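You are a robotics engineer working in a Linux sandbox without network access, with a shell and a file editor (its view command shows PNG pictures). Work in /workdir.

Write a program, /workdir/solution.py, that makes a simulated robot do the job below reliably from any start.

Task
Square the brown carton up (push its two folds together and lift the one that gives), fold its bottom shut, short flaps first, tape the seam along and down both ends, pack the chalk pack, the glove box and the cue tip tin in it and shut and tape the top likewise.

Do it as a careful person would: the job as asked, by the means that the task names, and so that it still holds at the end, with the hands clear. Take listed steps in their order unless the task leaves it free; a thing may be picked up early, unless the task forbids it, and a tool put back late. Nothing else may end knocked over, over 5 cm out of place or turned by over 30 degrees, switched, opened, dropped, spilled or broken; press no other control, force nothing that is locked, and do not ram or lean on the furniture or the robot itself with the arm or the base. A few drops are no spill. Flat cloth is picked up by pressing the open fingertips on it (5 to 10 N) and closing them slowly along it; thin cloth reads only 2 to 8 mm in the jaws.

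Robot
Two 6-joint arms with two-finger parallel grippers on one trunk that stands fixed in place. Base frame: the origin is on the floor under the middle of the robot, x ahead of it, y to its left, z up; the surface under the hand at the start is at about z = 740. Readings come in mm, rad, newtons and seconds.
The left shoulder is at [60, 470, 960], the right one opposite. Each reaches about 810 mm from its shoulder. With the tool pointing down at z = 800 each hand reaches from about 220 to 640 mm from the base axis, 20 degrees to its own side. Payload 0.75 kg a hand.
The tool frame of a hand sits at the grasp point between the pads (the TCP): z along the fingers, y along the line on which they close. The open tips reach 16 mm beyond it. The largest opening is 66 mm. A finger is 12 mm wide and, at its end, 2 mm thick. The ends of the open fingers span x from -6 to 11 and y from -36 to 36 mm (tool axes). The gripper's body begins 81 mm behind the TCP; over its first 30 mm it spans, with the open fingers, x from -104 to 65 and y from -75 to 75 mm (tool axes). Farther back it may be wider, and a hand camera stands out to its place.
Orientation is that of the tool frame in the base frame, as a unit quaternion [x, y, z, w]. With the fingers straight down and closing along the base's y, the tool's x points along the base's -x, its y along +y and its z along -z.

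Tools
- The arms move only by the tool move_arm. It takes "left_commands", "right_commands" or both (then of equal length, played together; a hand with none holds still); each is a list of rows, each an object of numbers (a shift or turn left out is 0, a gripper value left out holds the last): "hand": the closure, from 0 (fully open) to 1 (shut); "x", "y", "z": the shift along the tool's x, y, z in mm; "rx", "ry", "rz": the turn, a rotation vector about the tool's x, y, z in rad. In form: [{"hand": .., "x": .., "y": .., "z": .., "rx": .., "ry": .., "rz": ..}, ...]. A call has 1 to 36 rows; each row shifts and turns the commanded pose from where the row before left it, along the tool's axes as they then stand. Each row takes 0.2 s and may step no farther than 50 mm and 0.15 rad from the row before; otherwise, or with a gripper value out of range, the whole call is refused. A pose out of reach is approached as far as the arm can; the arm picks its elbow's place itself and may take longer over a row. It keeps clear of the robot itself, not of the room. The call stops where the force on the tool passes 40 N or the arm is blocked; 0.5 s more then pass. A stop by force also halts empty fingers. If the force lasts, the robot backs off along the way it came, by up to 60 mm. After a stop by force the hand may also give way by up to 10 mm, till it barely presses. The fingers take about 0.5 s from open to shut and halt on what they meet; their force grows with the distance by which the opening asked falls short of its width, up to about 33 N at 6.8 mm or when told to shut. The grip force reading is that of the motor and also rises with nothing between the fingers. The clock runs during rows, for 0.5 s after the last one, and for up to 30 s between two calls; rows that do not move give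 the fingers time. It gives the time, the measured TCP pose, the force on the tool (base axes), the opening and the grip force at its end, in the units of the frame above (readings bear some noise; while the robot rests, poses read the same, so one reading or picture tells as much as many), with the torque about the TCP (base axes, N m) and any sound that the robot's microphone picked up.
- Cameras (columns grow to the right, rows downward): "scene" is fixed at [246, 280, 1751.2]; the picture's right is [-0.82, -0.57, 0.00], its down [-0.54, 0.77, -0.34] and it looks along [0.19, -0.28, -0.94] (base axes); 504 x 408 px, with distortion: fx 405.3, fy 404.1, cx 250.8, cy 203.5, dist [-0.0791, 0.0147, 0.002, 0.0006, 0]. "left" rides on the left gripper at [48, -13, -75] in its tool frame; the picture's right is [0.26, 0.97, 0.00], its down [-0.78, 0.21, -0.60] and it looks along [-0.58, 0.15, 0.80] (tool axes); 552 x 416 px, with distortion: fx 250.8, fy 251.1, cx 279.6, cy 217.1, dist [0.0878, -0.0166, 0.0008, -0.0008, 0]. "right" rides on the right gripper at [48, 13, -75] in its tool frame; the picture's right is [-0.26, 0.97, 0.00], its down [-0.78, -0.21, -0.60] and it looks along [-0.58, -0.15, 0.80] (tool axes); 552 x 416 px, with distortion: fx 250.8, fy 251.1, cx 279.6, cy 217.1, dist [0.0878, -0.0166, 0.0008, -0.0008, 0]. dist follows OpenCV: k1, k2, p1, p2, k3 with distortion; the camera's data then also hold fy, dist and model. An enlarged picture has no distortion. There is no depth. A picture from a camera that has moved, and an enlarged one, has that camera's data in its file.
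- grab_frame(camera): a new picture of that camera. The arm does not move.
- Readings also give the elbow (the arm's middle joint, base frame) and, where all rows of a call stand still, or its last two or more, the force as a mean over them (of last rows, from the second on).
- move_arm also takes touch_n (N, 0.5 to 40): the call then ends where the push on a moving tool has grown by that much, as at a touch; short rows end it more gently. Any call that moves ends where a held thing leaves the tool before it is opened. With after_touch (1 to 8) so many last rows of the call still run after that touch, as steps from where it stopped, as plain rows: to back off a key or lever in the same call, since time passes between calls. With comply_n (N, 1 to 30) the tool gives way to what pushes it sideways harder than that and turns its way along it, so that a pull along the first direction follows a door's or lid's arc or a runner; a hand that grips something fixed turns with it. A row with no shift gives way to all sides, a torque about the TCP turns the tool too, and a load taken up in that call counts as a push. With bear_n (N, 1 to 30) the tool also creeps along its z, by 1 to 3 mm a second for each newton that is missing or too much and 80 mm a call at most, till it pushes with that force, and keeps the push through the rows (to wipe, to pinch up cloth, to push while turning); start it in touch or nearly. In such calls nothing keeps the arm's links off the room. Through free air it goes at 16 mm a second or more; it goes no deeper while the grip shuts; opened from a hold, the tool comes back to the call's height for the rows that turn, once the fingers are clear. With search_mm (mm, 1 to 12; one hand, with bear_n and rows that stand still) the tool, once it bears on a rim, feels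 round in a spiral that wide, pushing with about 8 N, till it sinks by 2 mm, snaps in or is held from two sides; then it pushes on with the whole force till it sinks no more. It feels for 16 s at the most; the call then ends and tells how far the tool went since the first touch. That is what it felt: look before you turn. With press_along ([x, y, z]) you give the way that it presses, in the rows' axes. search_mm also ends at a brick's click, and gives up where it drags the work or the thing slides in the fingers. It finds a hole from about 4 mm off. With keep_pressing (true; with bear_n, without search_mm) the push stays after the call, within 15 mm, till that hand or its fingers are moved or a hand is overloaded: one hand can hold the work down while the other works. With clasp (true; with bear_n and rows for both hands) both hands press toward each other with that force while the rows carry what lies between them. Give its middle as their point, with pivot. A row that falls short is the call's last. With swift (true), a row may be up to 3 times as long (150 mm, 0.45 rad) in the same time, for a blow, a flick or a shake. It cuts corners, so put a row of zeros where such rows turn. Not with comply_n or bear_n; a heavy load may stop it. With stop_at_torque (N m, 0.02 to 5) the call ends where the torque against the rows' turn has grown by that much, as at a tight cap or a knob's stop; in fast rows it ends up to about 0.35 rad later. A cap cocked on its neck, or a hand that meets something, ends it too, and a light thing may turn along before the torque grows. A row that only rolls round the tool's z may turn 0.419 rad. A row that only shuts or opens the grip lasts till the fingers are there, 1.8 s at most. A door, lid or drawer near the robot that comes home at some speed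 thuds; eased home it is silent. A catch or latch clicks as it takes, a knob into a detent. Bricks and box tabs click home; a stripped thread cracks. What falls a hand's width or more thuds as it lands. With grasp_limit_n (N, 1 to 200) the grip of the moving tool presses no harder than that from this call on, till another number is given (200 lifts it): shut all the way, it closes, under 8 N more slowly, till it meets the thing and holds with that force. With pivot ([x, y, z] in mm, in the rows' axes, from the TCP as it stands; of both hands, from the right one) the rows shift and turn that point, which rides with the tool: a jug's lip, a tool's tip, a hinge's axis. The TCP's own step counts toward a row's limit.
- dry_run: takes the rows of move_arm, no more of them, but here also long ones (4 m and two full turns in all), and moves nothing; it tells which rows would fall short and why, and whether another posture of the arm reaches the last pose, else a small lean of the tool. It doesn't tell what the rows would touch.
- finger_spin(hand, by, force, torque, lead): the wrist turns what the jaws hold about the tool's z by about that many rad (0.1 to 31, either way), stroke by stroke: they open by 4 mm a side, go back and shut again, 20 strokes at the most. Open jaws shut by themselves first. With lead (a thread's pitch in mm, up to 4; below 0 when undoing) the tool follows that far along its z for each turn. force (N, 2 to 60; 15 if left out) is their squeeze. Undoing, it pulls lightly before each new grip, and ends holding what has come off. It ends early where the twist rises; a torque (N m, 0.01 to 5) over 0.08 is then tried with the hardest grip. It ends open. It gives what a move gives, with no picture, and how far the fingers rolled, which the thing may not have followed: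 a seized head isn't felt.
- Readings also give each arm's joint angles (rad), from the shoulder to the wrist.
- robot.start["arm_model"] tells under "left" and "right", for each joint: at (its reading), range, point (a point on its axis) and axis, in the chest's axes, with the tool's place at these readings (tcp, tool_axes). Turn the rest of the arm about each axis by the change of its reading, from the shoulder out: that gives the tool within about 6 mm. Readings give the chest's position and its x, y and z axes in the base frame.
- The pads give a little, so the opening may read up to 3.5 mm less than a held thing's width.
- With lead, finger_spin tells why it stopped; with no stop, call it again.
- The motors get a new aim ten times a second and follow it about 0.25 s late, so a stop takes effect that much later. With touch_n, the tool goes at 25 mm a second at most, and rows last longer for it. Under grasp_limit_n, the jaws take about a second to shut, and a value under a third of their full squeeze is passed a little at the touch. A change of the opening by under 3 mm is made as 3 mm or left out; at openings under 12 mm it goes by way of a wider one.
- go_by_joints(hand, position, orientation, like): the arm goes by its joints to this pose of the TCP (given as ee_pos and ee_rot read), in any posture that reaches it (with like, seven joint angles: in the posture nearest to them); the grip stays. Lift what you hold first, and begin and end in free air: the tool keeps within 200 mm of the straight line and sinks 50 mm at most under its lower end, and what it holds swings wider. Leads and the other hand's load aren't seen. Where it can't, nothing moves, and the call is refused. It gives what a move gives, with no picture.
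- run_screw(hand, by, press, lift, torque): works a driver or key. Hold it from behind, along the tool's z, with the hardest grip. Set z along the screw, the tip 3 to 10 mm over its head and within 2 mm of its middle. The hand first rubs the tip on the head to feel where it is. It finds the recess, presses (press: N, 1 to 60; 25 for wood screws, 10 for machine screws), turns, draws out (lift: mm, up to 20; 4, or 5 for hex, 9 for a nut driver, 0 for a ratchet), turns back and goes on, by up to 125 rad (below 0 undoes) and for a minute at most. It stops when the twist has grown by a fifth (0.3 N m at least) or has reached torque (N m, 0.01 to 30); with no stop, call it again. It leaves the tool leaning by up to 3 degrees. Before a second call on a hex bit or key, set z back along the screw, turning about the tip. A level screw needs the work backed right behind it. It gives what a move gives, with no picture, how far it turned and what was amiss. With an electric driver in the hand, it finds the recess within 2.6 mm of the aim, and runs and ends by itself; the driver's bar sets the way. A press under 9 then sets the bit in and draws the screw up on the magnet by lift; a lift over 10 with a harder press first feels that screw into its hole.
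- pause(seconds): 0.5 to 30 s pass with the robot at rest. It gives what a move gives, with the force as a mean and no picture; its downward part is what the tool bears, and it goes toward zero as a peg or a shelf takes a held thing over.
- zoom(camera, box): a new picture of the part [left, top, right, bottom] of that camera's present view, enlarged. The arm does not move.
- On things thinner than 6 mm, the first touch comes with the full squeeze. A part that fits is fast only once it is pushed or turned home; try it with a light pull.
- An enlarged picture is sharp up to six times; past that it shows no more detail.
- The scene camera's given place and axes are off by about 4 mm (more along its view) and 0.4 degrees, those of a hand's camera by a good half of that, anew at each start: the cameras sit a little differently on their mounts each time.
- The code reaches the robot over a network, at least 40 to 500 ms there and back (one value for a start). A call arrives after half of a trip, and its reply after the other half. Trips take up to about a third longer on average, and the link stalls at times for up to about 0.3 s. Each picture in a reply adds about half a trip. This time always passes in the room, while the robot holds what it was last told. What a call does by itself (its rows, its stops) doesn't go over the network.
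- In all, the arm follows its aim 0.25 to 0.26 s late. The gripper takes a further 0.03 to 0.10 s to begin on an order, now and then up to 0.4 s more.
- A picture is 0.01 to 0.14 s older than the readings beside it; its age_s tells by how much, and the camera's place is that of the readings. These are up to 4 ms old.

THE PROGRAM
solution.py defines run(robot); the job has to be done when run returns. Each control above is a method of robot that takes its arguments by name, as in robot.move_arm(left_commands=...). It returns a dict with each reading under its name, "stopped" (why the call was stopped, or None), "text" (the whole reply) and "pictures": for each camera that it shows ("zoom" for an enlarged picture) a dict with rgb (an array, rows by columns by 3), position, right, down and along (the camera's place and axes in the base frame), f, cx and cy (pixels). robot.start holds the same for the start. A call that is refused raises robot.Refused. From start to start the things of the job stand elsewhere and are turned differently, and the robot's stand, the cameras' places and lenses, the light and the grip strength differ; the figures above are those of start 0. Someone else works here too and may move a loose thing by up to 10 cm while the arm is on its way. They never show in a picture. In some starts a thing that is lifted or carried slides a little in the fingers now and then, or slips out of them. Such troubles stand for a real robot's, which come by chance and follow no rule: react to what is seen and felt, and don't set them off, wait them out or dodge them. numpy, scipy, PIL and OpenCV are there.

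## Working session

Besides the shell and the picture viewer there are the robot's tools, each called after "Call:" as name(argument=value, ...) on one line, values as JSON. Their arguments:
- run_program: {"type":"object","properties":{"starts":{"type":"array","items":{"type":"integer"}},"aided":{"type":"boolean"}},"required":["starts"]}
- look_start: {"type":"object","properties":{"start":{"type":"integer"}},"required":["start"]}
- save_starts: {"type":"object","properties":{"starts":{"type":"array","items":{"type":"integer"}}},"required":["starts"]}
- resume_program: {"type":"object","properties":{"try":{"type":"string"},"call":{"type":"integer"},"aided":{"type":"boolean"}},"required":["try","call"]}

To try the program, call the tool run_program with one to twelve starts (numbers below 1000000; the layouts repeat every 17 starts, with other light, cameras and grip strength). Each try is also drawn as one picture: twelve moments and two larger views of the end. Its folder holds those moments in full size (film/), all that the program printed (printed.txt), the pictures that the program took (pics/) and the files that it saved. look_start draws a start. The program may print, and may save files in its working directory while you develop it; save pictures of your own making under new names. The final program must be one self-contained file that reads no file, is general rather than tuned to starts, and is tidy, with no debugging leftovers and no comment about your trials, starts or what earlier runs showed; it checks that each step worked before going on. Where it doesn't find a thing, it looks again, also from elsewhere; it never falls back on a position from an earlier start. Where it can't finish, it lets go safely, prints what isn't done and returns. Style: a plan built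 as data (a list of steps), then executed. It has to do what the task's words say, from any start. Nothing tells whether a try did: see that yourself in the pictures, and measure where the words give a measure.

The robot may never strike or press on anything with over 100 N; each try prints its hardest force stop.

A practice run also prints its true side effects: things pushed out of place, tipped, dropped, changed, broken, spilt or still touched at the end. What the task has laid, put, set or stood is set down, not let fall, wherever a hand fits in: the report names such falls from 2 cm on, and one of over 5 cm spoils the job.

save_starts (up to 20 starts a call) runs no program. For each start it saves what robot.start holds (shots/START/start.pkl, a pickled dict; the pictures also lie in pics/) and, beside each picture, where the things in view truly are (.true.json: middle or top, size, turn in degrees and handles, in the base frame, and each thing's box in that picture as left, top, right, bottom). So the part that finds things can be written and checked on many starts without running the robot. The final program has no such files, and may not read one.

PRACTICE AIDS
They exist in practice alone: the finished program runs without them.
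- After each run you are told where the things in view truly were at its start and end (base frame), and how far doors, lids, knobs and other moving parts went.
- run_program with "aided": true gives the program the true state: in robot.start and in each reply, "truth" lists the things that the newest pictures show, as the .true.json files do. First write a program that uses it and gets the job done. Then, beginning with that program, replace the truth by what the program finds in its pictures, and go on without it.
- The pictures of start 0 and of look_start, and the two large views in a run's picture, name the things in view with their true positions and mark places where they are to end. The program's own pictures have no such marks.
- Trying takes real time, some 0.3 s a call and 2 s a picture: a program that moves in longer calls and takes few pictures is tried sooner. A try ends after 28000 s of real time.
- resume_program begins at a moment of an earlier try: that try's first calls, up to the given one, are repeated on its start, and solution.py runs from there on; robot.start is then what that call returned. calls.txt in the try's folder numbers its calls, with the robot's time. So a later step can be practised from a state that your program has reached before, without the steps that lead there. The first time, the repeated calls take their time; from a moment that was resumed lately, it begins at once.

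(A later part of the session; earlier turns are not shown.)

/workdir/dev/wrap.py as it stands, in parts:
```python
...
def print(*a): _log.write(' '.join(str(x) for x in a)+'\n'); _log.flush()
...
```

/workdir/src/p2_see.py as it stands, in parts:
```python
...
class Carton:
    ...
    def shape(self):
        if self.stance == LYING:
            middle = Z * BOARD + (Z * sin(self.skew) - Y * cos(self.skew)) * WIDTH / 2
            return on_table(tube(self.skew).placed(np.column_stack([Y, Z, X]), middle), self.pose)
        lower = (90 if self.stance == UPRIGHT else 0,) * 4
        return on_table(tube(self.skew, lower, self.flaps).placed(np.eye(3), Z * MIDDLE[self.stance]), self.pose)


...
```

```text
truly, at the start (base frame, mm): brown carton middle [351.0, -79.0, 742.0], turned -67.0 degrees; chalk pack middle [354.0, 232.0, 753.0], turned -168.0 degrees; brown carton inside top [310.0, -96.0, 818.0], turned -67.0 degrees; glove box middle [481.0, 130.0, 756.0], turned 114.0 degrees; cue tip tin middle [527.0, -5.0, 752.0], turned 6.0 degrees; brown carton front bottom flap middle [269.0, -113.0, 742.0], turned to 0.0 degrees (shut 90.0, open 0.0); brown carton left bottom flap middle [260.0, -79.0, 748.0], turned to 0.0 degrees (shut 90.0, open 0.0); brown carton back bottom flap middle [327.0, -252.0, 751.0], turned to 0.0 degrees (shut 90.0, open 0.0); brown carton left wall middle [338.0, -47.0, 748.0], turned to 2.0 degrees (shut 90.0, open 0.0); brown carton back wall middle [409.0, -218.0, 751.0], turned to 178.0 degrees (shut 90.0, open 0.0); brown carton right bottom flap middle [344.0, -283.0, 744.0], turned to -0.0 degrees (shut 90.0, open 0.0); brown carton right wall middle [423.0, -250.0, 744.0], turned to 2.0 degrees (shut 90.0, open 0.0);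 brown carton left top flap middle [416.0, -14.0, 748.0], turned to 0.0 degrees (shut 90.0, open 0.0); brown carton front top flap middle [434.0, -45.0, 742.0], turned to 0.0 degrees (shut 90.0, open 0.0); brown carton back top flap middle [491.0, -184.0, 751.0], turned to 0.0 degrees (shut 90.0, open 0.0); brown carton right top flap middle [501.0, -218.0, 744.0], turned to -0.0 degrees (shut 90.0, open 0.0)
truly, at the end (base frame, mm): brown carton middle [371.0, -37.0, 792.0], turned 5.0 degrees; brown carton back top flap middle [387.0, -152.0, 843.0], turned to 90.3 degrees (shut 90.0, open 0.0); brown carton left top flap middle [307.0, -118.0, 839.0], turned to 90.0 degrees (shut 90.0, open 0.0); brown carton front top flap middle [374.0, -75.0, 843.0], turned to 90.3 degrees (shut 90.0, open 0.0); brown carton back wall middle [391.0, -190.0, 792.0], turned to 92.6 degrees (shut 90.0, open 0.0); brown carton right top flap middle [454.0, -109.0, 839.0], turned to 90.1 degrees (shut 90.0, open 0.0); brown carton left wall middle [269.0, -123.0, 792.0], turned to 87.4 degrees (shut 90.0, open 0.0); brown carton back bottom flap middle [387.0, -152.0, 742.0], turned to 90.0 degrees (shut 90.0, open 0.0); brown carton right wall middle [492.0, -104.0, 792.0], turned to 87.4 degrees (shut 90.0, open 0.0)
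truly, parts that move: brown carton front bottom flap turns from 90 (shut) to 0 (open) degrees: 0 at the start, -1.8 to 90.3 on the way, 90 at the end; brown carton left bottom flap turns from 90 (shut) to 0 (open) degrees: 0 at the start, 0 to 149.4 on the way, 89.7 at the end; brown carton back bottom flap turns from 90 (shut) to 0 (open) degrees: 0 at the start, -2.3 to 90.3 on the way, 90 at the end; brown carton left wall turns from 90 (shut) to 0 (open) degrees: 2 at the start, 2 to 135 on the way, 87.4 at the end; brown carton back wall turns from 90 (shut) to 0 (open) degrees: 178 at the start, 45 to 178 on the way, 92.6 at the end; brown carton right bottom flap turns from 90 (shut) to 0 (open) degrees: -0 at the start, -0 to 150.2 on the way, 89.7 at the end; brown carton right wall turns from 90 (shut) to 0 (open) degrees: 2 at the start, 2 to 135 on the way, 87.4 at the end; brown carton left top flap turns from 90 (shut) to 0 (open) degrees: 0 at the start, 0 to 150.5 on the way, 90 at the end
The carton is packed and taped.

start 151: the program ran to its end; ended at 940 s after 490 calls; force stops 0; side effects: none; picture: runs/119_start151/film.png
truly, at the start (base frame, mm): brown carton middle [455.0, -55.0, 742.0], turned -90.0 degrees; chalk pack middle [643.0, 159.0, 753.0], turned -134.0 degrees; brown carton inside top [410.0, -55.0, 818.0], turned -90.0 degrees; glove box middle [472.0, 116.0, 756.0], turned -47.0 degrees; cue tip tin middle [387.0, 232.0, 752.0], turned -81.0 degrees; brown carton back bottom flap middle [366.0, -205.0, 751.0], turned to 0.0 degrees (shut 90.0, open 0.0); brown carton front bottom flap middle [366.0, -55.0, 742.0], turned to 0.0 degrees (shut 90.0, open 0.0); brown carton right bottom flap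 middle [370.0, -240.0, 744.0], turned to -0.0 degrees (shut 90.0, open 0.0); brown carton left bottom flap middle [370.0, -20.0, 748.0], turned to 0.0 degrees (shut 90.0, open 0.0); brown carton back wall middle [455.0, -205.0, 751.0], turned to 178.0 degrees (shut 90.0, open 0.0); brown carton right wall middle [455.0, -240.0, 744.0], turned to 2.0 degrees (shut 90.0, open 0.0); brown carton left wall middle [455.0, -20.0, 748.0], turned to 2.0 degrees (shut 90.0, open 0.0); brown carton back top flap middle [544.0, -205.0, 751.0], turned to 0.0 degrees (shut 90.0, open 0.0); brown carton front top flap middle [544.0, -55.0, 742.0], turned to 0.0 degrees (shut 90.0, open 0.0); brown carton right top flap middle [540.0, -240.0, 744.0], turned to -0.0 degrees (shut 90.0, open 0.0); brown carton left top flap middle [540.0, -20.0, 748.0], turned to 0.0 degrees (shut 90.0, open 0.0)
truly, at the end (base frame, mm): brown carton middle [367.0, -34.0, 792.0], turned 5.0 degrees; brown carton back top flap middle [383.0, -149.0, 843.0], turned to 90.3 degrees (shut 90.0, open 0.0); brown carton left top flap middle [303.0, -115.0, 839.0], turned to 90.1 degrees (shut 90.0, open 0.0); brown carton front top flap middle [370.0, -73.0, 843.0], turned to 90.3 degrees (shut 90.0, open 0.0); brown carton back wall middle [386.0, -187.0, 792.0], turned to 92.6 degrees (shut 90.0, open 0.0); brown carton right top flap middle [450.0, -106.0, 839.0], turned to 90.1 degrees (shut 90.0, open 0.0); brown carton left wall middle [265.0, -120.0, 792.0], turned to 87.4 degrees (shut 90.0, open 0.0); brown carton back bottom flap middle [383.0, -149.0, 742.0], turned to 90.0 degrees (shut 90.0, open 0.0); brown carton right wall middle [488.0, -102.0, 792.0], turned to 87.4 degrees (shut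 90.0, open 0.0)
truly, parts that move: brown carton back bottom flap turns from 90 (shut) to 0 (open) degrees: 0 at the start, 0 to 90.3 on the way, 90 at the end; brown carton front bottom flap turns from 90 (shut) to 0 (open) degrees: 0 at the start, -1.8 to 90.3 on the way, 90 at the end; brown carton right bottom flap turns from 90 (shut) to 0 (open) degrees: -0 at the start, -0 to 150.1 on the way, 89.7 at the end; brown carton left bottom flap turns from 90 (shut) to 0 (open) degrees: 0 at the start, 0 to 150 on the way, 89.7 at the end; brown carton back wall turns from 90 (shut) to 0 (open) degrees: 178 at the start, 45 to 178 on the way, 92.6 at the end; brown carton right wall turns from 90 (shut) to 0 (open) degrees: 2 at the start, 2 to 135 on the way, 87.4 at the end; brown carton left wall turns from 90 (shut) to 0 (open) degrees: 2 at the start, 2 to 135 on the way, 87.4 at the end; brown carton back top flap turns from 90 (shut) to 0 (open) degrees: 0 at the start, -46.7 to 90.3 on the way, 90.3 at the end
The carton is packed and taped.
```

```bash
cd /workdir && cat tools/ends.py && python3 tools/ends.py 119 && python3 -c "
from PIL import Image; print(Image.open('/tmp/m.png').size)"; for s in 140 141 142 143 144 145 146 147 148 149 150 151; do echo == $s; cat runs/119_start$s/printed.txt; ls runs/119_start$s/pics | wc -l; done; ls runs/119_start140 runs/119_start140/film
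```

```text
# ends.py RUN -> /tmp/m.png : last pair of left/right inspection pictures of each start
import sys,glob,cv2,numpy as np
ims=[]
for d in sorted(glob.glob(f'/workdir/runs/{sys.argv[1]}_start*'),key=lambda d:int(d.split('start')[-1])):
    if len(sys.argv)>2 and d.split('start')[-1] not in sys.argv[2:]: continue
    P=sorted(glob.glob(d+'/pics/*.png'),key=lambda f:int(f.split('/')[-1].split('_')[0]))
    i=max(k for k in range(len(P)-1) if P[k].endswith('left.png') and P[k+1].endswith('right.png'))
    for f in P[i:i+2]:
        im=cv2.resize(cv2.imread(f),(368,277),interpolation=cv2.INTER_AREA); im=np.clip(im*1.25,0,255).astype(np.uint8)
        cv2.putText(im,d.split('start')[-1]+' '+f.split('/')[-1][:-4],(3,14),0,0.5,(0,255,255),1); ims.append(im)
while len(ims)%6: ims.append(np.zeros_like(ims[0]))
cv2.imwrite('/tmp/m.png',np.vstack([np.hstack(ims[i:i+6]) for i in range(0,len(ims),6)]))
(2208, 1108)
== 140
The carton is packed and taped.
462
== 141
The carton is packed and taped.
462
== 142
The carton is packed and taped.
474
== 143
The carton is packed and taped.
462
== 144
The carton is packed and taped.
470
== 145
Setback while trying to learn how the arms and cameras are misread: the carton was moved during the survey
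The carton is packed and taped.
582
== 146
The carton is packed and taped.
462
== 147
The carton is packed and taped.
484
== 148
The carton is packed and taped.
456
== 149
The carton is packed and taped.
456
== 150
The carton is packed and taped.
462
== 151
The carton is packed and taped.
476
runs/119_start140:
calls.txt
film
film.png
pics
printed.txt
solution.py

runs/119_start140/film:
00_0s.png
01_23s.png
02_52s.png
03_96s.png
04_139s.png
05_199s.png
06_255s.png
07_359s.png
08_499s.png
09_660s.png
10_742s.png
11_834s.png
```

View /tmp/m.png

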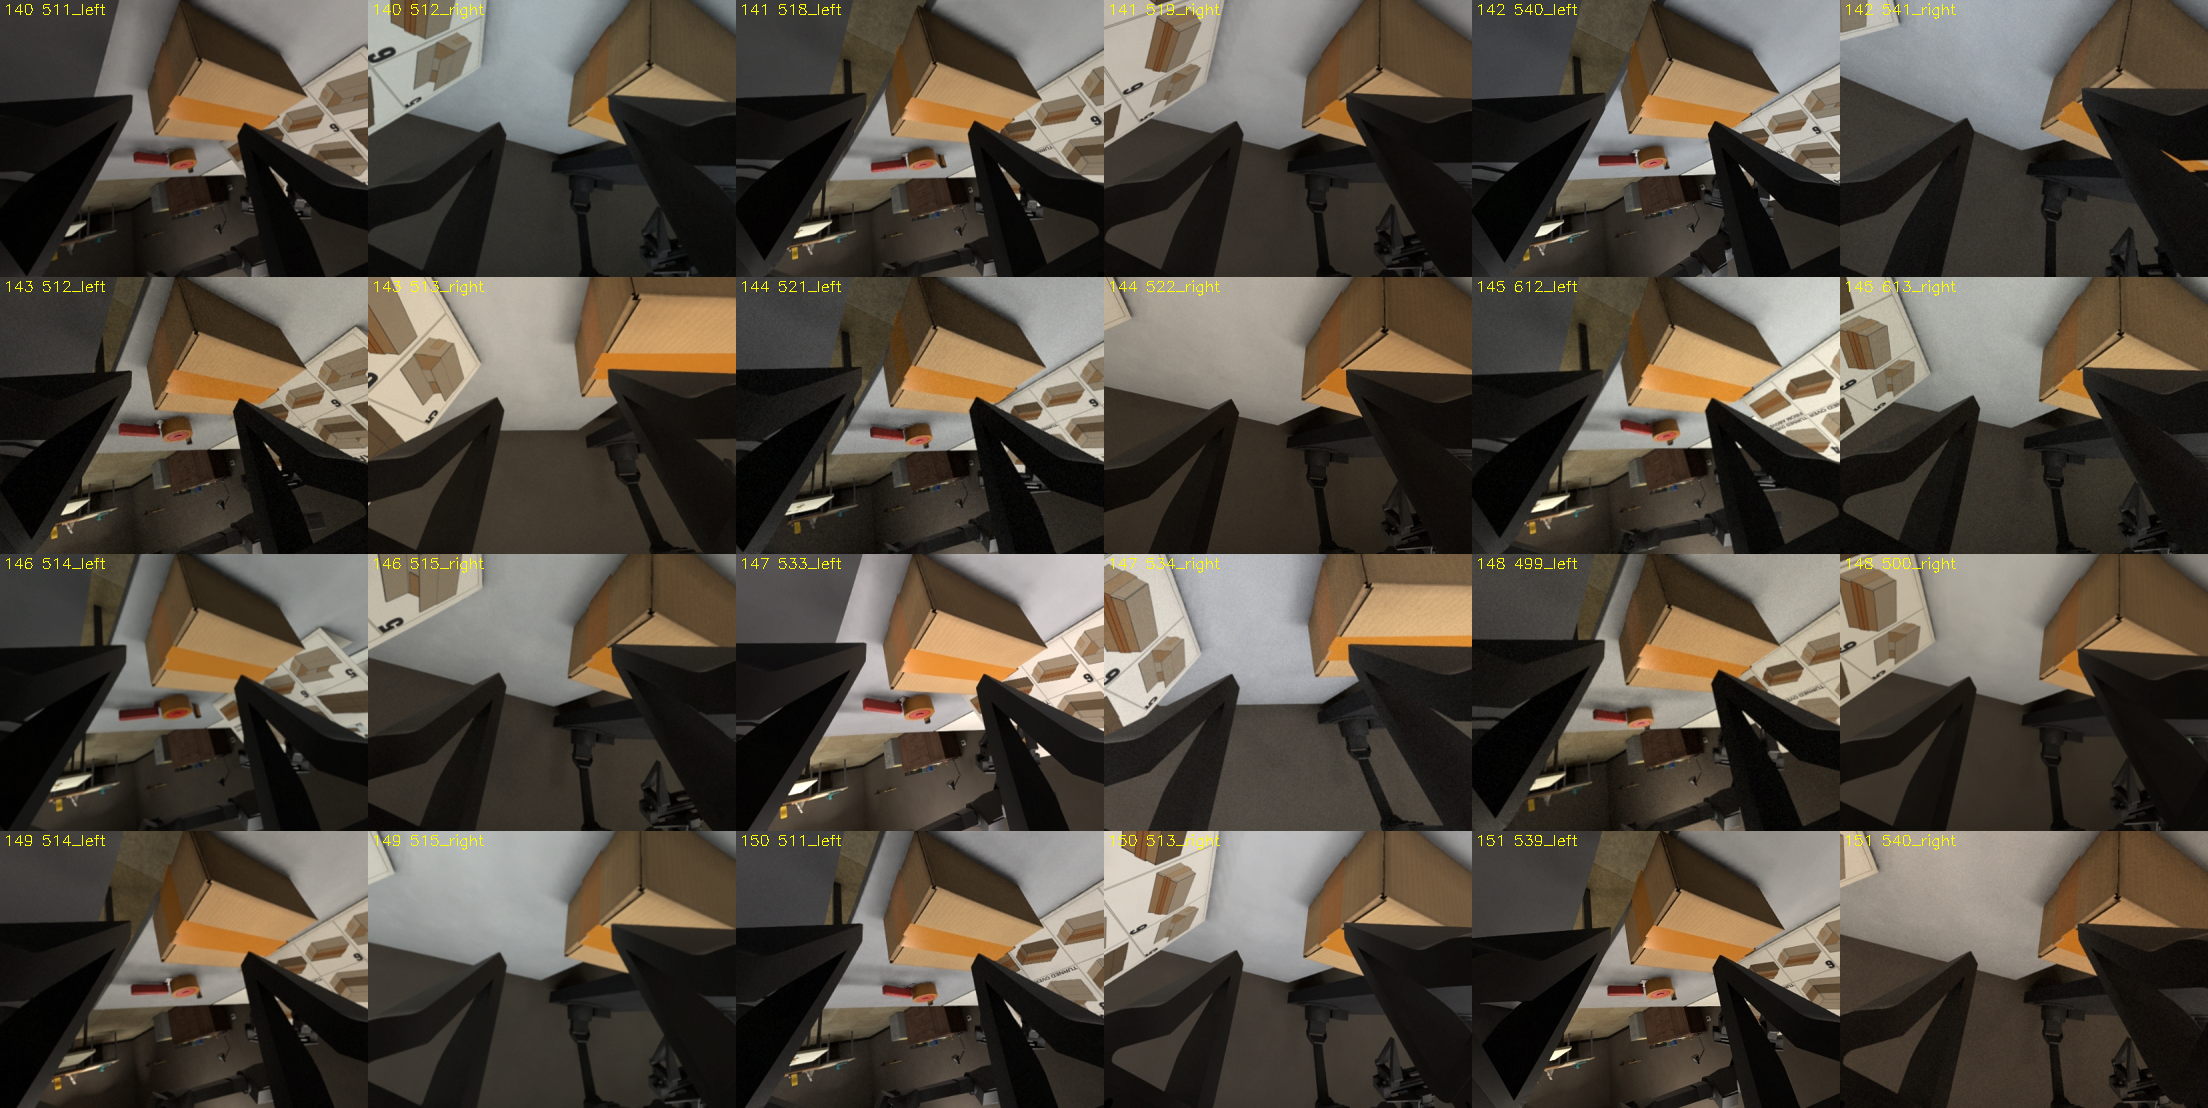

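```bash
cd /workdir && python3 - <<'E'
import glob,cv2,numpy as np
ims=[]
for s in range(140,152):
    f=sorted(glob.glob(f'runs/119_start{s}/film/*.png'))[-1]
    im=cv2.imread(f); 
    im=cv2.resize(im,(520,int(520*im.shape[0]/im.shape[1])),interpolation=cv2.INTER_AREA)
    cv2.putText(im,str(s),(3,18),0,0.7,(0,255,255),2); ims.append(im)
cv2.imwrite('/tmp/e.png',np.vstack([np.hstack(ims[i:i+4]) for i in range(0,12,4)]))
E
grep -il "slip\|left the" runs/119_start*/calls.txt; head -5 runs/119_start140/calls.txt | cut -c1-250
```

```text
1 0.8 s go_by_joints
2 1.7 s go_by_joints
3 5.3 s move_arm
4 5.5 s grab_frame
5 5.7 s grab_frame
```

View /tmp/e.png

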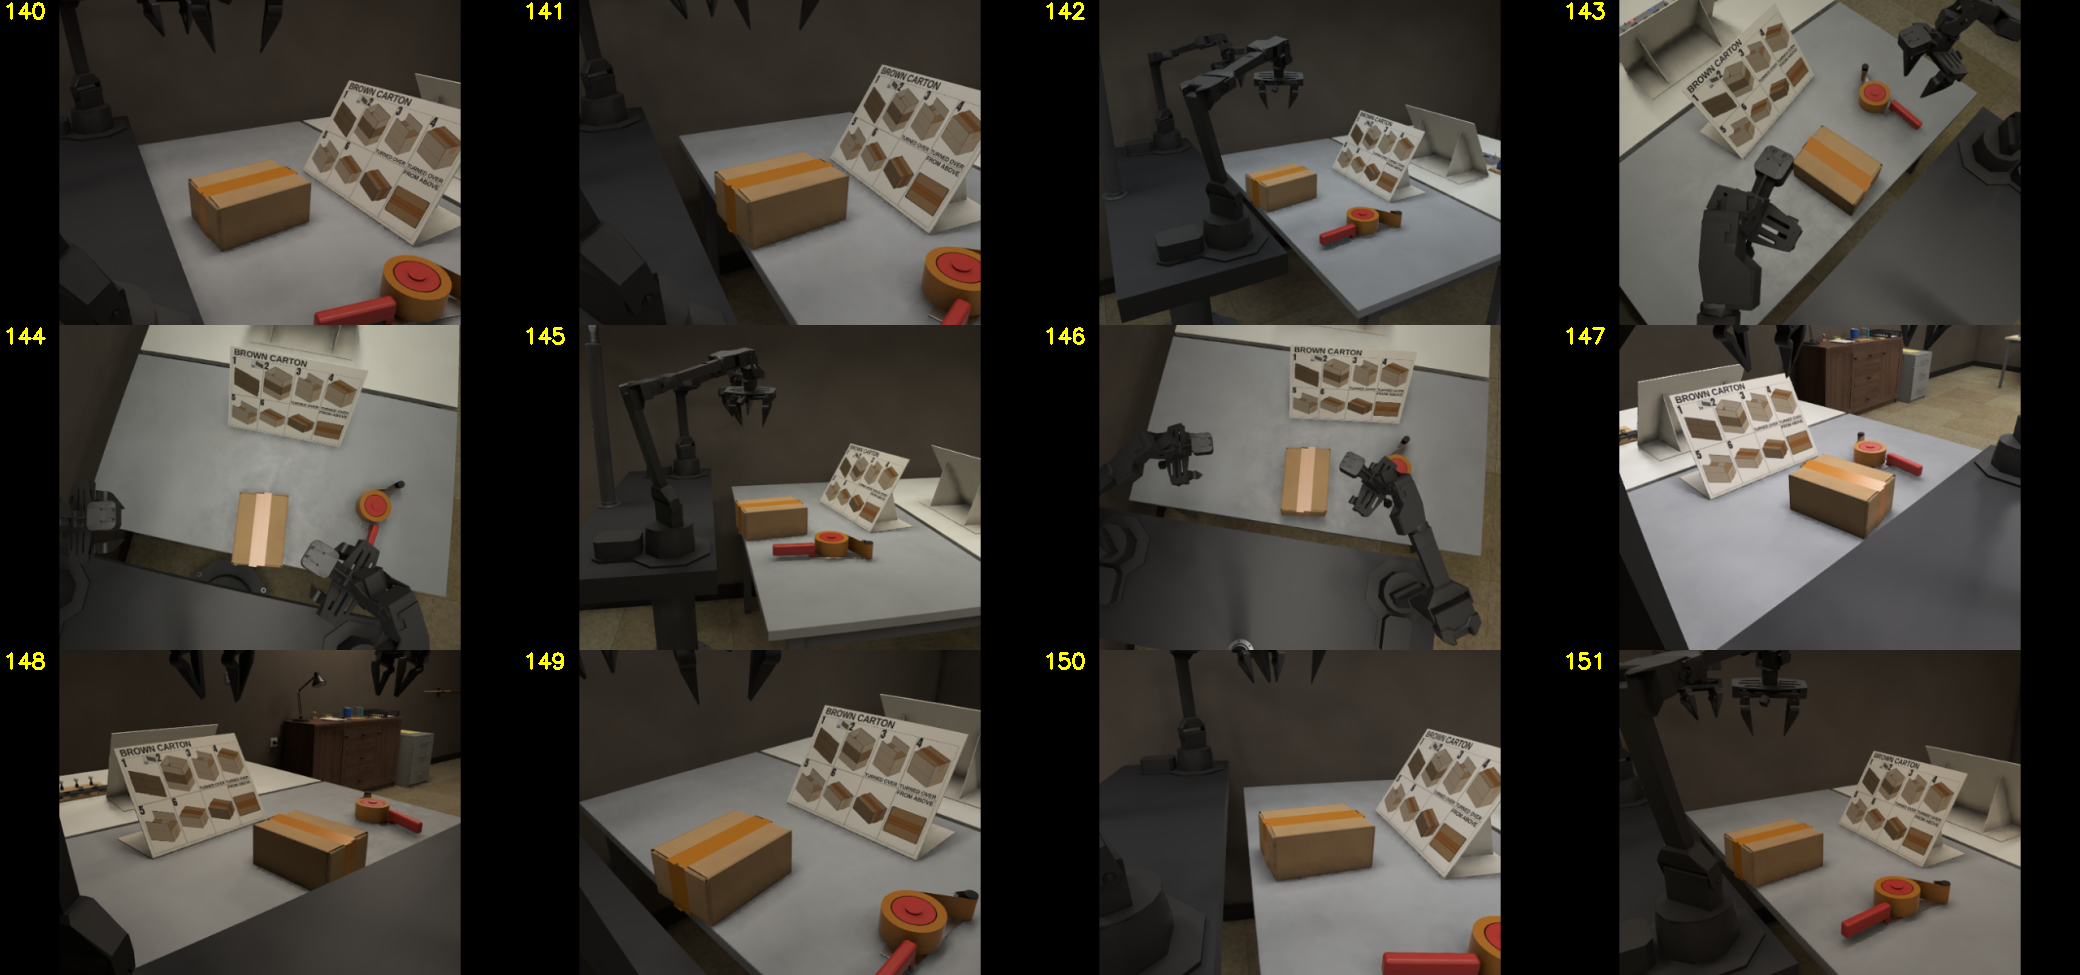

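View /workdir/runs/119_start145/film.png

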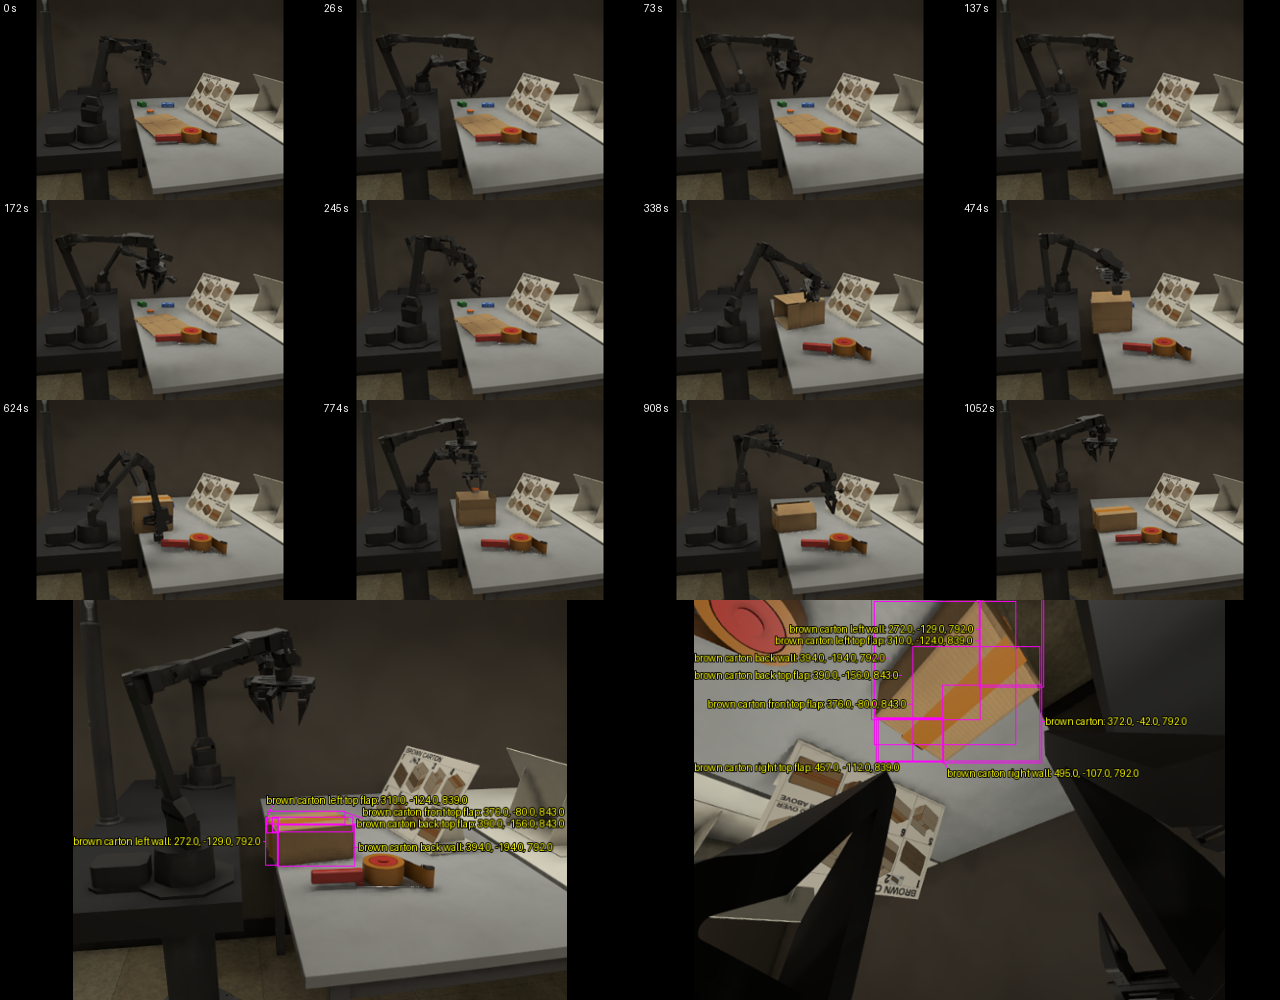

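Call:
run_program(starts=[152,153,154,155,156,157,158,159,160,161,162,163], aided=false)

```text
start 152: the program ran to its end; ended at 872 s after 495 calls; force stops 0; side effects: none; picture: runs/120_start152/film.png
truly, at the start (base frame, mm): brown carton middle [413.0, -84.0, 742.0], turned -66.0 degrees; chalk pack middle [685.0, 148.0, 753.0], turned 124.0 degrees; brown carton inside top [372.0, -102.0, 818.0], turned -66.0 degrees; glove box middle [522.0, 268.0, 756.0], turned -144.0 degrees; cue tip tin middle [439.0, 147.0, 752.0], turned 125.0 degrees; brown carton left bottom flap middle [321.0, -86.0, 748.0], turned to 0.0 degrees (shut 90.0, open 0.0); brown carton front bottom flap middle [331.0, -120.0, 742.0], turned to 0.0 degrees (shut 90.0, open 0.0); brown carton back bottom flap middle [391.0, -257.0, 751.0], turned to 0.0 degrees (shut 90.0, open 0.0); brown carton left wall middle [399.0, -52.0, 748.0], turned to 2.0 degrees (shut 90.0, open 0.0); brown carton right bottom flap middle [409.0, -288.0, 744.0], turned to -0.0 degrees (shut 90.0, open 0.0); brown carton back wall middle [473.0, -221.0, 751.0], turned to 178.0 degrees (shut 90.0, open 0.0); brown carton left top flap middle [476.0, -18.0, 748.0], turned to 0.0 degrees (shut 90.0, open 0.0); brown carton right wall middle [487.0, -254.0, 744.0], turned to 2.0 degrees (shut 90.0, open 0.0); brown carton front top flap middle [494.0, -48.0, 742.0], turned to 0.0 degrees (shut 90.0, open 0.0); brown carton back top flap middle [554.0, -186.0, 751.0], turned to 0.0 degrees (shut 90.0, open 0.0); brown carton right top flap middle [564.0, -220.0, 744.0], turned to -0.0 degrees (shut 90.0, open 0.0)
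truly, at the end (base frame, mm): brown carton middle [383.0, -191.0, 792.0], turned -173.0 degrees; brown carton front top flap middle [378.0, -153.0, 843.0], turned to 90.2 degrees (shut 90.0, open 0.0); brown carton right top flap middle [297.0, -122.0, 839.0], turned to 90.0 degrees (shut 90.0, open 0.0); brown carton back top flap middle [363.0, -77.0, 843.0], turned to 90.3 degrees (shut 90.0, open 0.0); brown carton left top flap middle [444.0, -108.0, 839.0], turned to 90.2 degrees (shut 90.0, open 0.0); brown carton right wall middle [260.0, -128.0, 792.0], turned to 87.4 degrees (shut 90.0, open 0.0); brown carton back wall middle [358.0, -39.0, 792.0], turned to 92.6 degrees (shut 90.0, open 0.0); brown carton front bottom flap middle [378.0, -153.0, 742.0], turned to 90.0 degrees (shut 90.0, open 0.0); brown carton left wall middle [482.0, -102.0, 792.0], turned to 87.4 degrees (shut 90.0, open 0.0)
truly, parts that move: brown carton left bottom flap turns from 90 (shut) to 0 (open) degrees: 0 at the start, 0 to 150.3 on the way, 89.7 at the end; brown carton front bottom flap turns from 90 (shut) to 0 (open) degrees: 0 at the start, -3 to 90.3 on the way, 90 at the end; brown carton back bottom flap turns from 90 (shut) to 0 (open) degrees: 0 at the start, -1.3 to 90.3 on the way, 90 at the end; brown carton left wall turns from 90 (shut) to 0 (open) degrees: 2 at the start, 2 to 135 on the way, 87.4 at the end; brown carton right bottom flap turns from 90 (shut) to 0 (open) degrees: -0 at the start, -0 to 150.3 on the way, 89.7 at the end; brown carton back wall turns from 90 (shut) to 0 (open) degrees: 178 at the start, 45 to 178 on the way, 92.6 at the end; brown carton left top flap turns from 90 (shut) to 0 (open) degrees: 0 at the start, 0 to 151.3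 on the way, 90.2 at the end; brown carton right wall turns from 90 (shut) to 0 (open) degrees: 2 at the start, 2 to 135 on the way, 87.4 at the end
The carton is packed and taped.

start 153: the program ran to its end; ended at 2057 s after 1443 calls; force stops 0; side effects: none; picture: runs/120_start153/film.png
truly, at the start (base frame, mm): brown carton middle [453.0, -30.0, 742.0], turned -91.0 degrees; chalk pack middle [568.0, 331.0, 753.0], turned 122.0 degrees; brown carton inside top [408.0, -29.0, 818.0], turned -91.0 degrees; glove box middle [475.0, 191.0, 756.0], turned 31.0 degrees; cue tip tin middle [331.0, 147.0, 752.0], turned -173.0 degrees; brown carton back bottom flap middle [361.0, -178.0, 751.0], turned to 0.0 degrees (shut 90.0, open 0.0); brown carton front bottom flap middle [364.0, -28.0, 742.0], turned to 0.0 degrees (shut 90.0, open 0.0); brown carton right bottom flap middle [364.0, -213.0, 744.0], turned to -0.0 degrees (shut 90.0, open 0.0); brown carton left bottom flap middle [369.0, 7.0, 748.0], turned to 0.0 degrees (shut 90.0, open 0.0); brown carton back wall middle [450.0, -180.0, 751.0], turned to 178.0 degrees (shut 90.0, open 0.0); brown carton right wall middle [449.0, -215.0, 744.0], turned to 2.0 degrees (shut 90.0, open 0.0); brown carton left wall middle [454.0, 5.0, 748.0], turned to 2.0 degrees (shut 90.0, open 0.0); brown carton back top flap middle [539.0, -182.0, 751.0], turned to 0.0 degrees (shut 90.0, open 0.0); brown carton right top flap middle [534.0, -217.0, 744.0], turned to -0.0 degrees (shut 90.0, open 0.0); brown carton front top flap middle [542.0, -32.0, 742.0], turned to 0.0 degrees (shut 90.0, open 0.0); brown carton left top flap middle [539.0, 3.0, 748.0], turned to 0.0 degrees (shut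 90.0, open 0.0)
truly, at the end (base frame, mm): brown carton middle [288.0, -24.0, 792.0], turned -3.0 degrees; brown carton back top flap middle [289.0, -149.0, 870.0], turned to 46.9 degrees (shut 90.0, open 0.0); brown carton right top flap middle [361.0, -105.0, 841.0], turned to 88.6 degrees (shut 90.0, open 0.0); brown carton front top flap middle [286.0, -54.0, 866.0], turned to 53.1 degrees (shut 90.0, open 0.0); brown carton left top flap middle [214.0, -96.0, 840.0], turned to 89.3 degrees (shut 90.0, open 0.0); brown carton back wall middle [287.0, -178.0, 794.0], turned to 92.6 degrees (shut 90.0, open 0.0); brown carton right wall middle [399.0, -106.0, 793.0], turned to 87.4 degrees (shut 90.0, open 0.0); brown carton left wall middle [176.0, -96.0, 793.0], turned to 87.4 degrees (shut 90.0, open 0.0); brown carton back bottom flap middle [289.0, -140.0, 742.0], turned to 89.5 degrees (shut 90.0, open 0.0)
truly, parts that move: brown carton back bottom flap turns from 90 (shut) to 0 (open) degrees: 0 at the start, 0 to 90.3 on the way, 89.5 at the end; brown carton front bottom flap turns from 90 (shut) to 0 (open) degrees: 0 at the start, -1.7 to 90.3 on the way, 89.6 at the end; brown carton right bottom flap turns from 90 (shut) to 0 (open) degrees: -0 at the start, -0 to 150.1 on the way, 89.7 at the end; brown carton left bottom flap turns from 90 (shut) to 0 (open) degrees: 0 at the start, 0 to 149.7 on the way, 89.7 at the end; brown carton back wall turns from 90 (shut) to 0 (open) degrees: 178 at the start, 45 to 178 on the way, 92.6 at the end; brown carton right wall turns from 90 (shut) to 0 (open) degrees: 2 at the start, 2 to 135 on the way, 87.4 at the end; brown carton left wall turns from 90 (shut) to 0 (open) degrees: 2 at the start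, 2 to 135 on the way, 87.4 at the end; brown carton back top flap turns from 90 (shut) to 0 (open) degrees: 0 at the start, -48 to 90.3 on the way, 46.9 at the end
he commanded pose is now the measured one
Setback while trying to tape the top: a move was stopped: stopped in row 16 (right hand): the held thing left the tool; the commanded pose is now the measured one
Setback while trying to lay the tape gun down: the tape gun is not to be seen on the table
Setback while trying to lay the tape gun down: the tape gun is not to be seen on the table
Setback while trying to tape the top: a move was stopped: the right arm cannot reach [ 281. -223.  818.]
Setback while trying to lay the tape gun down: the tape gun is not to be seen on the table
Setback while trying to lay the tape gun down: the tape gun is not to be seen on the table
Setback while trying to tape the top: a move was stopped: the right arm cannot reach [ 281. -221.  818.]
Setback while trying to lay the tape gun down: the tape gun is not to be seen on the table
Setback while trying to lay the tape gun down: the tape gun is not to be seen on the table
Setback while trying to tape the top: a move was stopped: the right arm cannot reach [ 281. -222.  818.]
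Setback while trying to lay the tape gun down: the tape gun is not to be seen on the table
Setback while trying to lay the tape gun down: the tape gun is not to be seen on the table
Setback while trying to have the tape gun back in its place: the tape gun is not to be seen on the table
Setback while trying to lay the tape gun down: the tape gun is not to be seen on the table
Setback while trying to lay the tape gun down: the tape gun is not to be seen on the table
Setback while trying to have the tape gun back in its place: the tape gun is not to be seen on the table
Setback while trying to lay the tape gun down: the tape gun is not to be seen on the table
Setback while trying to lay the tape gun down: the tape gun is not to be seen on the table
Setback while trying to have the tape gun back in its place: the tape gun is not to be seen on the table
Setback while trying to lay the tape gun down: the tape gun is not to be seen on the table
Setback while trying to lay the tape gun down: the tape gun is not to be seen on the table
Setback while trying to have the tape gun back in its place: the tape gun is not to be seen on the table
Setback while trying to lay the tape gun down: the tape gun does not tip over onto a side
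Setback while trying to lay the tape gun down: the tape gun is not to be seen on the table
Not done: tape the top; lay the tape gun down; check the top's tape; have the tape gun back in its place

start 154: the program ran to its end; ended at 838 s after 435 calls; force stops 0; side effects: none; picture: runs/120_start154/film.png
truly, at the start (base frame, mm): brown carton middle [384.0, -36.0, 742.0], turned -93.0 degrees; chalk pack middle [556.0, 270.0, 753.0], turned -160.0 degrees; brown carton inside top [340.0, -34.0, 818.0], turned -93.0 degrees; glove box middle [427.0, 231.0, 756.0], turned -108.0 degrees; cue tip tin middle [412.0, 334.0, 752.0], turned -95.0 degrees; brown carton left bottom flap middle [301.0, 3.0, 748.0], turned to 0.0 degrees (shut 90.0, open 0.0); brown carton front bottom flap middle [296.0, -32.0, 742.0], turned to 0.0 degrees (shut 90.0, open 0.0); brown carton back bottom flap middle [289.0, -182.0, 751.0], turned to 0.0 degrees (shut 90.0, open 0.0); brown carton left wall middle [386.0, -1.0, 748.0], turned to 2.0 degrees (shut 90.0, open 0.0); brown carton back wall middle [378.0, -186.0, 751.0], turned to 178.0 degrees (shut 90.0, open 0.0); brown carton left top flap middle [471.0, -5.0, 748.0], turned to 0.0 degrees (shut 90.0, open 0.0); brown carton front top flap middle [473.0, -40.0, 742.0], turned to 0.0 degrees (shut 90.0, open 0.0); brown carton back top flap middle [467.0, -190.0, 751.0], turned to 0.0 degrees (shut 90.0, open 0.0)
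truly, at the end (base frame, mm): brown carton middle [375.0, -36.0, 792.0], turned 6.0 degrees; brown carton back top flap middle [393.0, -150.0, 843.0], turned to 90.3 degrees (shut 90.0, open 0.0); brown carton left top flap middle [312.0, -118.0, 839.0], turned to 90.0 degrees (shut 90.0, open 0.0); brown carton front top flap middle [379.0, -74.0, 843.0], turned to 90.3 degrees (shut 90.0, open 0.0); brown carton back wall middle [397.0, -188.0, 792.0], turned to 92.5 degrees (shut 90.0, open 0.0); brown carton right top flap middle [459.0, -106.0, 839.0], turned to 90.0 degrees (shut 90.0, open 0.0); brown carton left wall middle [275.0, -124.0, 792.0], turned to 87.5 degrees (shut 90.0, open 0.0); brown carton right wall middle [497.0, -101.0, 792.0], turned to 87.5 degrees (shut 90.0, open 0.0)
truly, parts that move: brown carton left bottom flap turns from 90 (shut) to 0 (open) degrees: 0 at the start, 0 to 150 on the way, 89.7 at the end; brown carton front bottom flap turns from 90 (shut) to 0 (open) degrees: 0 at the start, -0.9 to 90.3 on the way, 90 at the end; brown carton back bottom flap turns from 90 (shut) to 0 (open) degrees: 0 at the start, 0 to 90.3 on the way, 90 at the end; brown carton left wall turns from 90 (shut) to 0 (open) degrees: 2 at the start, 2 to 135 on the way, 87.5 at the end; brown carton back wall turns from 90 (shut) to 0 (open) degrees: 178 at the start, 45 to 178 on the way, 92.5 at the end; brown carton left top flap turns from 90 (shut) to 0 (open) degrees: 0 at the start, 0 to 151.1 on the way, 90 at the end; brown carton front top flap turns from 90 (shut) to 0 (open) degrees: 0 at the start, -45.3 to 90.3 on the way, 90.3 at the end; brown carton back top flap turns from 90 (shut) to 0 (open) degrees: 0 at the start, -45.6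 to 90.3 on the way, 90.3 at the end
The carton is packed and taped.

start 155: the program ran to its end; ended at 827 s after 458 calls; force stops 0; side effects: none; picture: runs/120_start155/film.png
truly, at the start (base frame, mm): brown carton middle [438.0, -87.0, 742.0], turned -85.0 degrees; chalk pack middle [570.0, 246.0, 753.0], turned 94.0 degrees; brown carton inside top [394.0, -91.0, 818.0], turned -85.0 degrees; glove box middle [458.0, 222.0, 756.0], turned 12.0 degrees; cue tip tin middle [424.0, 88.0, 752.0], turned 31.0 degrees; brown carton front bottom flap middle [350.0, -95.0, 742.0], turned to 0.0 degrees (shut 90.0, open 0.0); brown carton left bottom flap middle [351.0, -60.0, 748.0], turned to 0.0 degrees (shut 90.0, open 0.0); brown carton back bottom flap middle [363.0, -245.0, 751.0], turned to 0.0 degrees (shut 90.0, open 0.0); brown carton left wall middle [435.0, -52.0, 748.0], turned to 2.0 degrees (shut 90.0, open 0.0); brown carton back wall middle [452.0, -237.0, 751.0], turned to 178.0 degrees (shut 90.0, open 0.0); brown carton right bottom flap middle [370.0, -279.0, 744.0], turned to -0.0 degrees (shut 90.0, open 0.0); brown carton right wall middle [455.0, -272.0, 744.0], turned to 2.0 degrees (shut 90.0, open 0.0); brown carton left top flap middle [520.0, -45.0, 748.0], turned to 0.0 degrees (shut 90.0, open 0.0); brown carton front top flap middle [527.0, -79.0, 742.0], turned to 0.0 degrees (shut 90.0, open 0.0); brown carton back top flap middle [540.0, -229.0, 751.0], turned to 0.0 degrees (shut 90.0, open 0.0); brown carton right top flap middle [539.0, -264.0, 744.0], turned to -0.0 degrees (shut 90.0, open 0.0)
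truly, at the end (base frame, mm): brown carton middle [363.0, -38.0, 792.0], turned 5.0 degrees; brown carton back top flap middle [380.0, -152.0, 843.0], turned to 90.2 degrees (shut 90.0, open 0.0); brown carton left top flap middle [300.0, -119.0, 839.0], turned to 90.0 degrees (shut 90.0, open 0.0); brown carton front top flap middle [367.0, -76.0, 843.0], turned to 90.3 degrees (shut 90.0, open 0.0); brown carton back wall middle [384.0, -190.0, 792.0], turned to 92.6 degrees (shut 90.0, open 0.0); brown carton right top flap middle [447.0, -108.0, 839.0], turned to 90.2 degrees (shut 90.0, open 0.0); brown carton left wall middle [262.0, -124.0, 792.0], turned to 87.4 degrees (shut 90.0, open 0.0); brown carton back bottom flap middle [380.0, -152.0, 742.0], turned to 90.0 degrees (shut 90.0, open 0.0); brown carton right wall middle [485.0, -103.0, 792.0], turned to 87.4 degrees (shut 90.0, open 0.0)
truly, parts that move: brown carton front bottom flap turns from 90 (shut) to 0 (open) degrees: 0 at the start, -1.6 to 90.3 on the way, 90 at the end; brown carton left bottom flap turns from 90 (shut) to 0 (open) degrees: 0 at the start, 0 to 150.3 on the way, 89.7 at the end; brown carton back bottom flap turns from 90 (shut) to 0 (open) degrees: 0 at the start, 0 to 90.3 on the way, 90 at the end; brown carton left wall turns from 90 (shut) to 0 (open) degrees: 2 at the start, 2 to 135 on the way, 87.4 at the end; brown carton back wall turns from 90 (shut) to 0 (open) degrees: 178 at the start, 45 to 178 on the way, 92.6 at the end; brown carton right bottom flap turns from 90 (shut) to 0 (open) degrees: -0 at the start, -0 to 150.6 on the way, 89.7 at the end; brown carton right wall turns from 90 (shut) to 0 (open) degrees: 2 at the start, 2 to 135 on the way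, 87.4 at the end; brown carton left top flap turns from 90 (shut) to 0 (open) degrees: 0 at the start, -0.4 to 150.8 on the way, 90 at the end
The carton is packed and taped.

start 156: the program ran to its end; ended at 907 s after 478 calls; force stops 0; side effects: none; picture: runs/120_start156/film.png
truly, at the start (base frame, mm): brown carton middle [405.0, -55.0, 742.0], turned -90.0 degrees; chalk pack middle [589.0, 180.0, 753.0], turned 60.0 degrees; brown carton inside top [360.0, -55.0, 818.0], turned -90.0 degrees; glove box middle [482.0, 286.0, 756.0], turned -53.0 degrees; cue tip tin middle [297.0, 103.0, 752.0], turned 47.0 degrees; brown carton front bottom flap middle [316.0, -55.0, 742.0], turned to 0.0 degrees (shut 90.0, open 0.0); brown carton left bottom flap middle [320.0, -20.0, 748.0], turned to 0.0 degrees (shut 90.0, open 0.0); brown carton back bottom flap middle [316.0, -205.0, 751.0], turned to 0.0 degrees (shut 90.0, open 0.0); brown carton left wall middle [405.0, -20.0, 748.0], turned to 2.0 degrees (shut 90.0, open 0.0); brown carton back wall middle [405.0, -205.0, 751.0], turned to 178.0 degrees (shut 90.0, open 0.0); brown carton front top flap middle [494.0, -55.0, 742.0], turned to 0.0 degrees (shut 90.0, open 0.0); brown carton left top flap middle [490.0, -20.0, 748.0], turned to 0.0 degrees (shut 90.0, open 0.0); brown carton back top flap middle [494.0, -205.0, 751.0], turned to 0.0 degrees (shut 90.0, open 0.0); red tape gun middle [434.0, -463.0, 769.0], turned 5.0 degrees
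truly, at the end (base frame, mm): brown carton middle [370.0, -43.0, 792.0], turned 5.0 degrees; brown carton back top flap middle [386.0, -157.0, 843.0], turned to 90.3 degrees (shut 90.0, open 0.0); brown carton left top flap middle [306.0, -124.0, 839.0], turned to 90.1 degrees (shut 90.0, open 0.0); brown carton front top flap middle [373.0, -81.0, 843.0], turned to 90.3 degrees (shut 90.0, open 0.0); brown carton back wall middle [389.0, -195.0, 792.0], turned to 92.5 degrees (shut 90.0, open 0.0); brown carton right top flap middle [453.0, -114.0, 839.0], turned to 90.1 degrees (shut 90.0, open 0.0); brown carton left wall middle [268.0, -129.0, 792.0], turned to 87.5 degrees (shut 90.0, open 0.0); brown carton right wall middle [491.0, -110.0, 792.0], turned to 87.5 degrees (shut 90.0, open 0.0)
truly, parts that move: brown carton front bottom flap turns from 90 (shut) to 0 (open) degrees: 0 at the start, -1.1 to 90.3 on the way, 90 at the end; brown carton left bottom flap turns from 90 (shut) to 0 (open) degrees: 0 at the start, 0 to 150.8 on the way, 89.7 at the end; brown carton back bottom flap turns from 90 (shut) to 0 (open) degrees: 0 at the start, 0 to 90.3 on the way, 90 at the end; brown carton left wall turns from 90 (shut) to 0 (open) degrees: 2 at the start, 2 to 135 on the way, 87.5 at the end; brown carton back wall turns from 90 (shut) to 0 (open) degrees: 178 at the start, 45 to 178 on the way, 92.5 at the end; brown carton front top flap turns from 90 (shut) to 0 (open) degrees: 0 at the start, -49.9 to 90.3 on the way, 90.3 at the end; brown carton left top flap turns from 90 (shut) to 0 (open) degrees: 0 at the start, 0 to 150.4 on the way, 90.1 at the end; brown carton back top flap turns from 90 (shut) to 0 (open) degrees: 0 at the start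, -46.3 to 90.3 on the way, 90.3 at the end
The carton is packed and taped.

start 157: the program ran to its end; ended at 850 s after 469 calls; force stops 0; side effects: none; picture: runs/120_start157/film.png
truly, at the start (base frame, mm): brown carton middle [424.0, -56.0, 742.0], turned -114.0 degrees; chalk pack middle [512.0, 155.0, 753.0], turned -159.0 degrees; brown carton inside top [383.0, -38.0, 818.0], turned -114.0 degrees; glove box middle [352.0, 291.0, 756.0], turned -149.0 degrees; cue tip tin middle [283.0, 110.0, 752.0], turned -2.0 degrees; brown carton front bottom flap middle [343.0, -20.0, 742.0], turned to 0.0 degrees (shut 90.0, open 0.0); brown carton back bottom flap middle [283.0, -158.0, 751.0], turned to 0.0 degrees (shut 90.0, open 0.0); brown carton left bottom flap middle [361.0, 10.0, 748.0], turned to 0.0 degrees (shut 90.0, open 0.0); brown carton back wall middle [364.0, -193.0, 751.0], turned to 178.0 degrees (shut 90.0, open 0.0); brown carton left wall middle [438.0, -24.0, 748.0], turned to 2.0 degrees (shut 90.0, open 0.0); brown carton front top flap middle [506.0, -91.0, 742.0], turned to 0.0 degrees (shut 90.0, open 0.0); brown carton left top flap middle [516.0, -58.0, 748.0], turned to 0.0 degrees (shut 90.0, open 0.0); brown carton back top flap middle [446.0, -229.0, 751.0], turned to 0.0 degrees (shut 90.0, open 0.0); leaflet middle [731.0, -142.0, 873.0], turned -88.0 degrees
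truly, at the end (base frame, mm): brown carton middle [372.0, -35.0, 792.0], turned 5.0 degrees; brown carton back top flap middle [388.0, -150.0, 843.0], turned to 90.3 degrees (shut 90.0, open 0.0); brown carton left top flap middle [309.0, -117.0, 839.0], turned to 90.0 degrees (shut 90.0, open 0.0); brown carton front top flap middle [376.0, -73.0, 843.0], turned to 90.3 degrees (shut 90.0, open 0.0); brown carton back wall middle [392.0, -188.0, 792.0], turned to 92.1 degrees (shut 90.0, open 0.0); brown carton right top flap middle [456.0, -106.0, 839.0], turned to 90.0 degrees (shut 90.0, open 0.0); brown carton left wall middle [271.0, -122.0, 792.0], turned to 87.9 degrees (shut 90.0, open 0.0); brown carton right wall middle [493.0, -101.0, 792.0], turned to 87.9 degrees (shut 90.0, open 0.0)
truly, parts that move: brown carton front bottom flap turns from 90 (shut) to 0 (open) degrees: 0 at the start, -1.8 to 90.3 on the way, 90 at the end; brown carton back bottom flap turns from 90 (shut) to 0 (open) degrees: 0 at the start, 0 to 90.3 on the way, 90 at the end; brown carton left bottom flap turns from 90 (shut) to 0 (open) degrees: 0 at the start, 0 to 150.4 on the way, 89.7 at the end; brown carton back wall turns from 90 (shut) to 0 (open) degrees: 178 at the start, 45 to 178 on the way, 92.1 at the end; brown carton left wall turns from 90 (shut) to 0 (open) degrees: 2 at the start, 2 to 135 on the way, 87.9 at the end; brown carton front top flap turns from 90 (shut) to 0 (open) degrees: 0 at the start, -51.1 to 90.3 on the way, 90.3 at the end; brown carton left top flap turns from 90 (shut) to 0 (open) degrees: 0 at the start, 0 to 151.1 on the way, 90 at the end; brown carton back top flap turns from 90 (shut) to 0 (open) degrees: 0 at the start, -47.6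 to 90.3 on the way, 90.3 at the end
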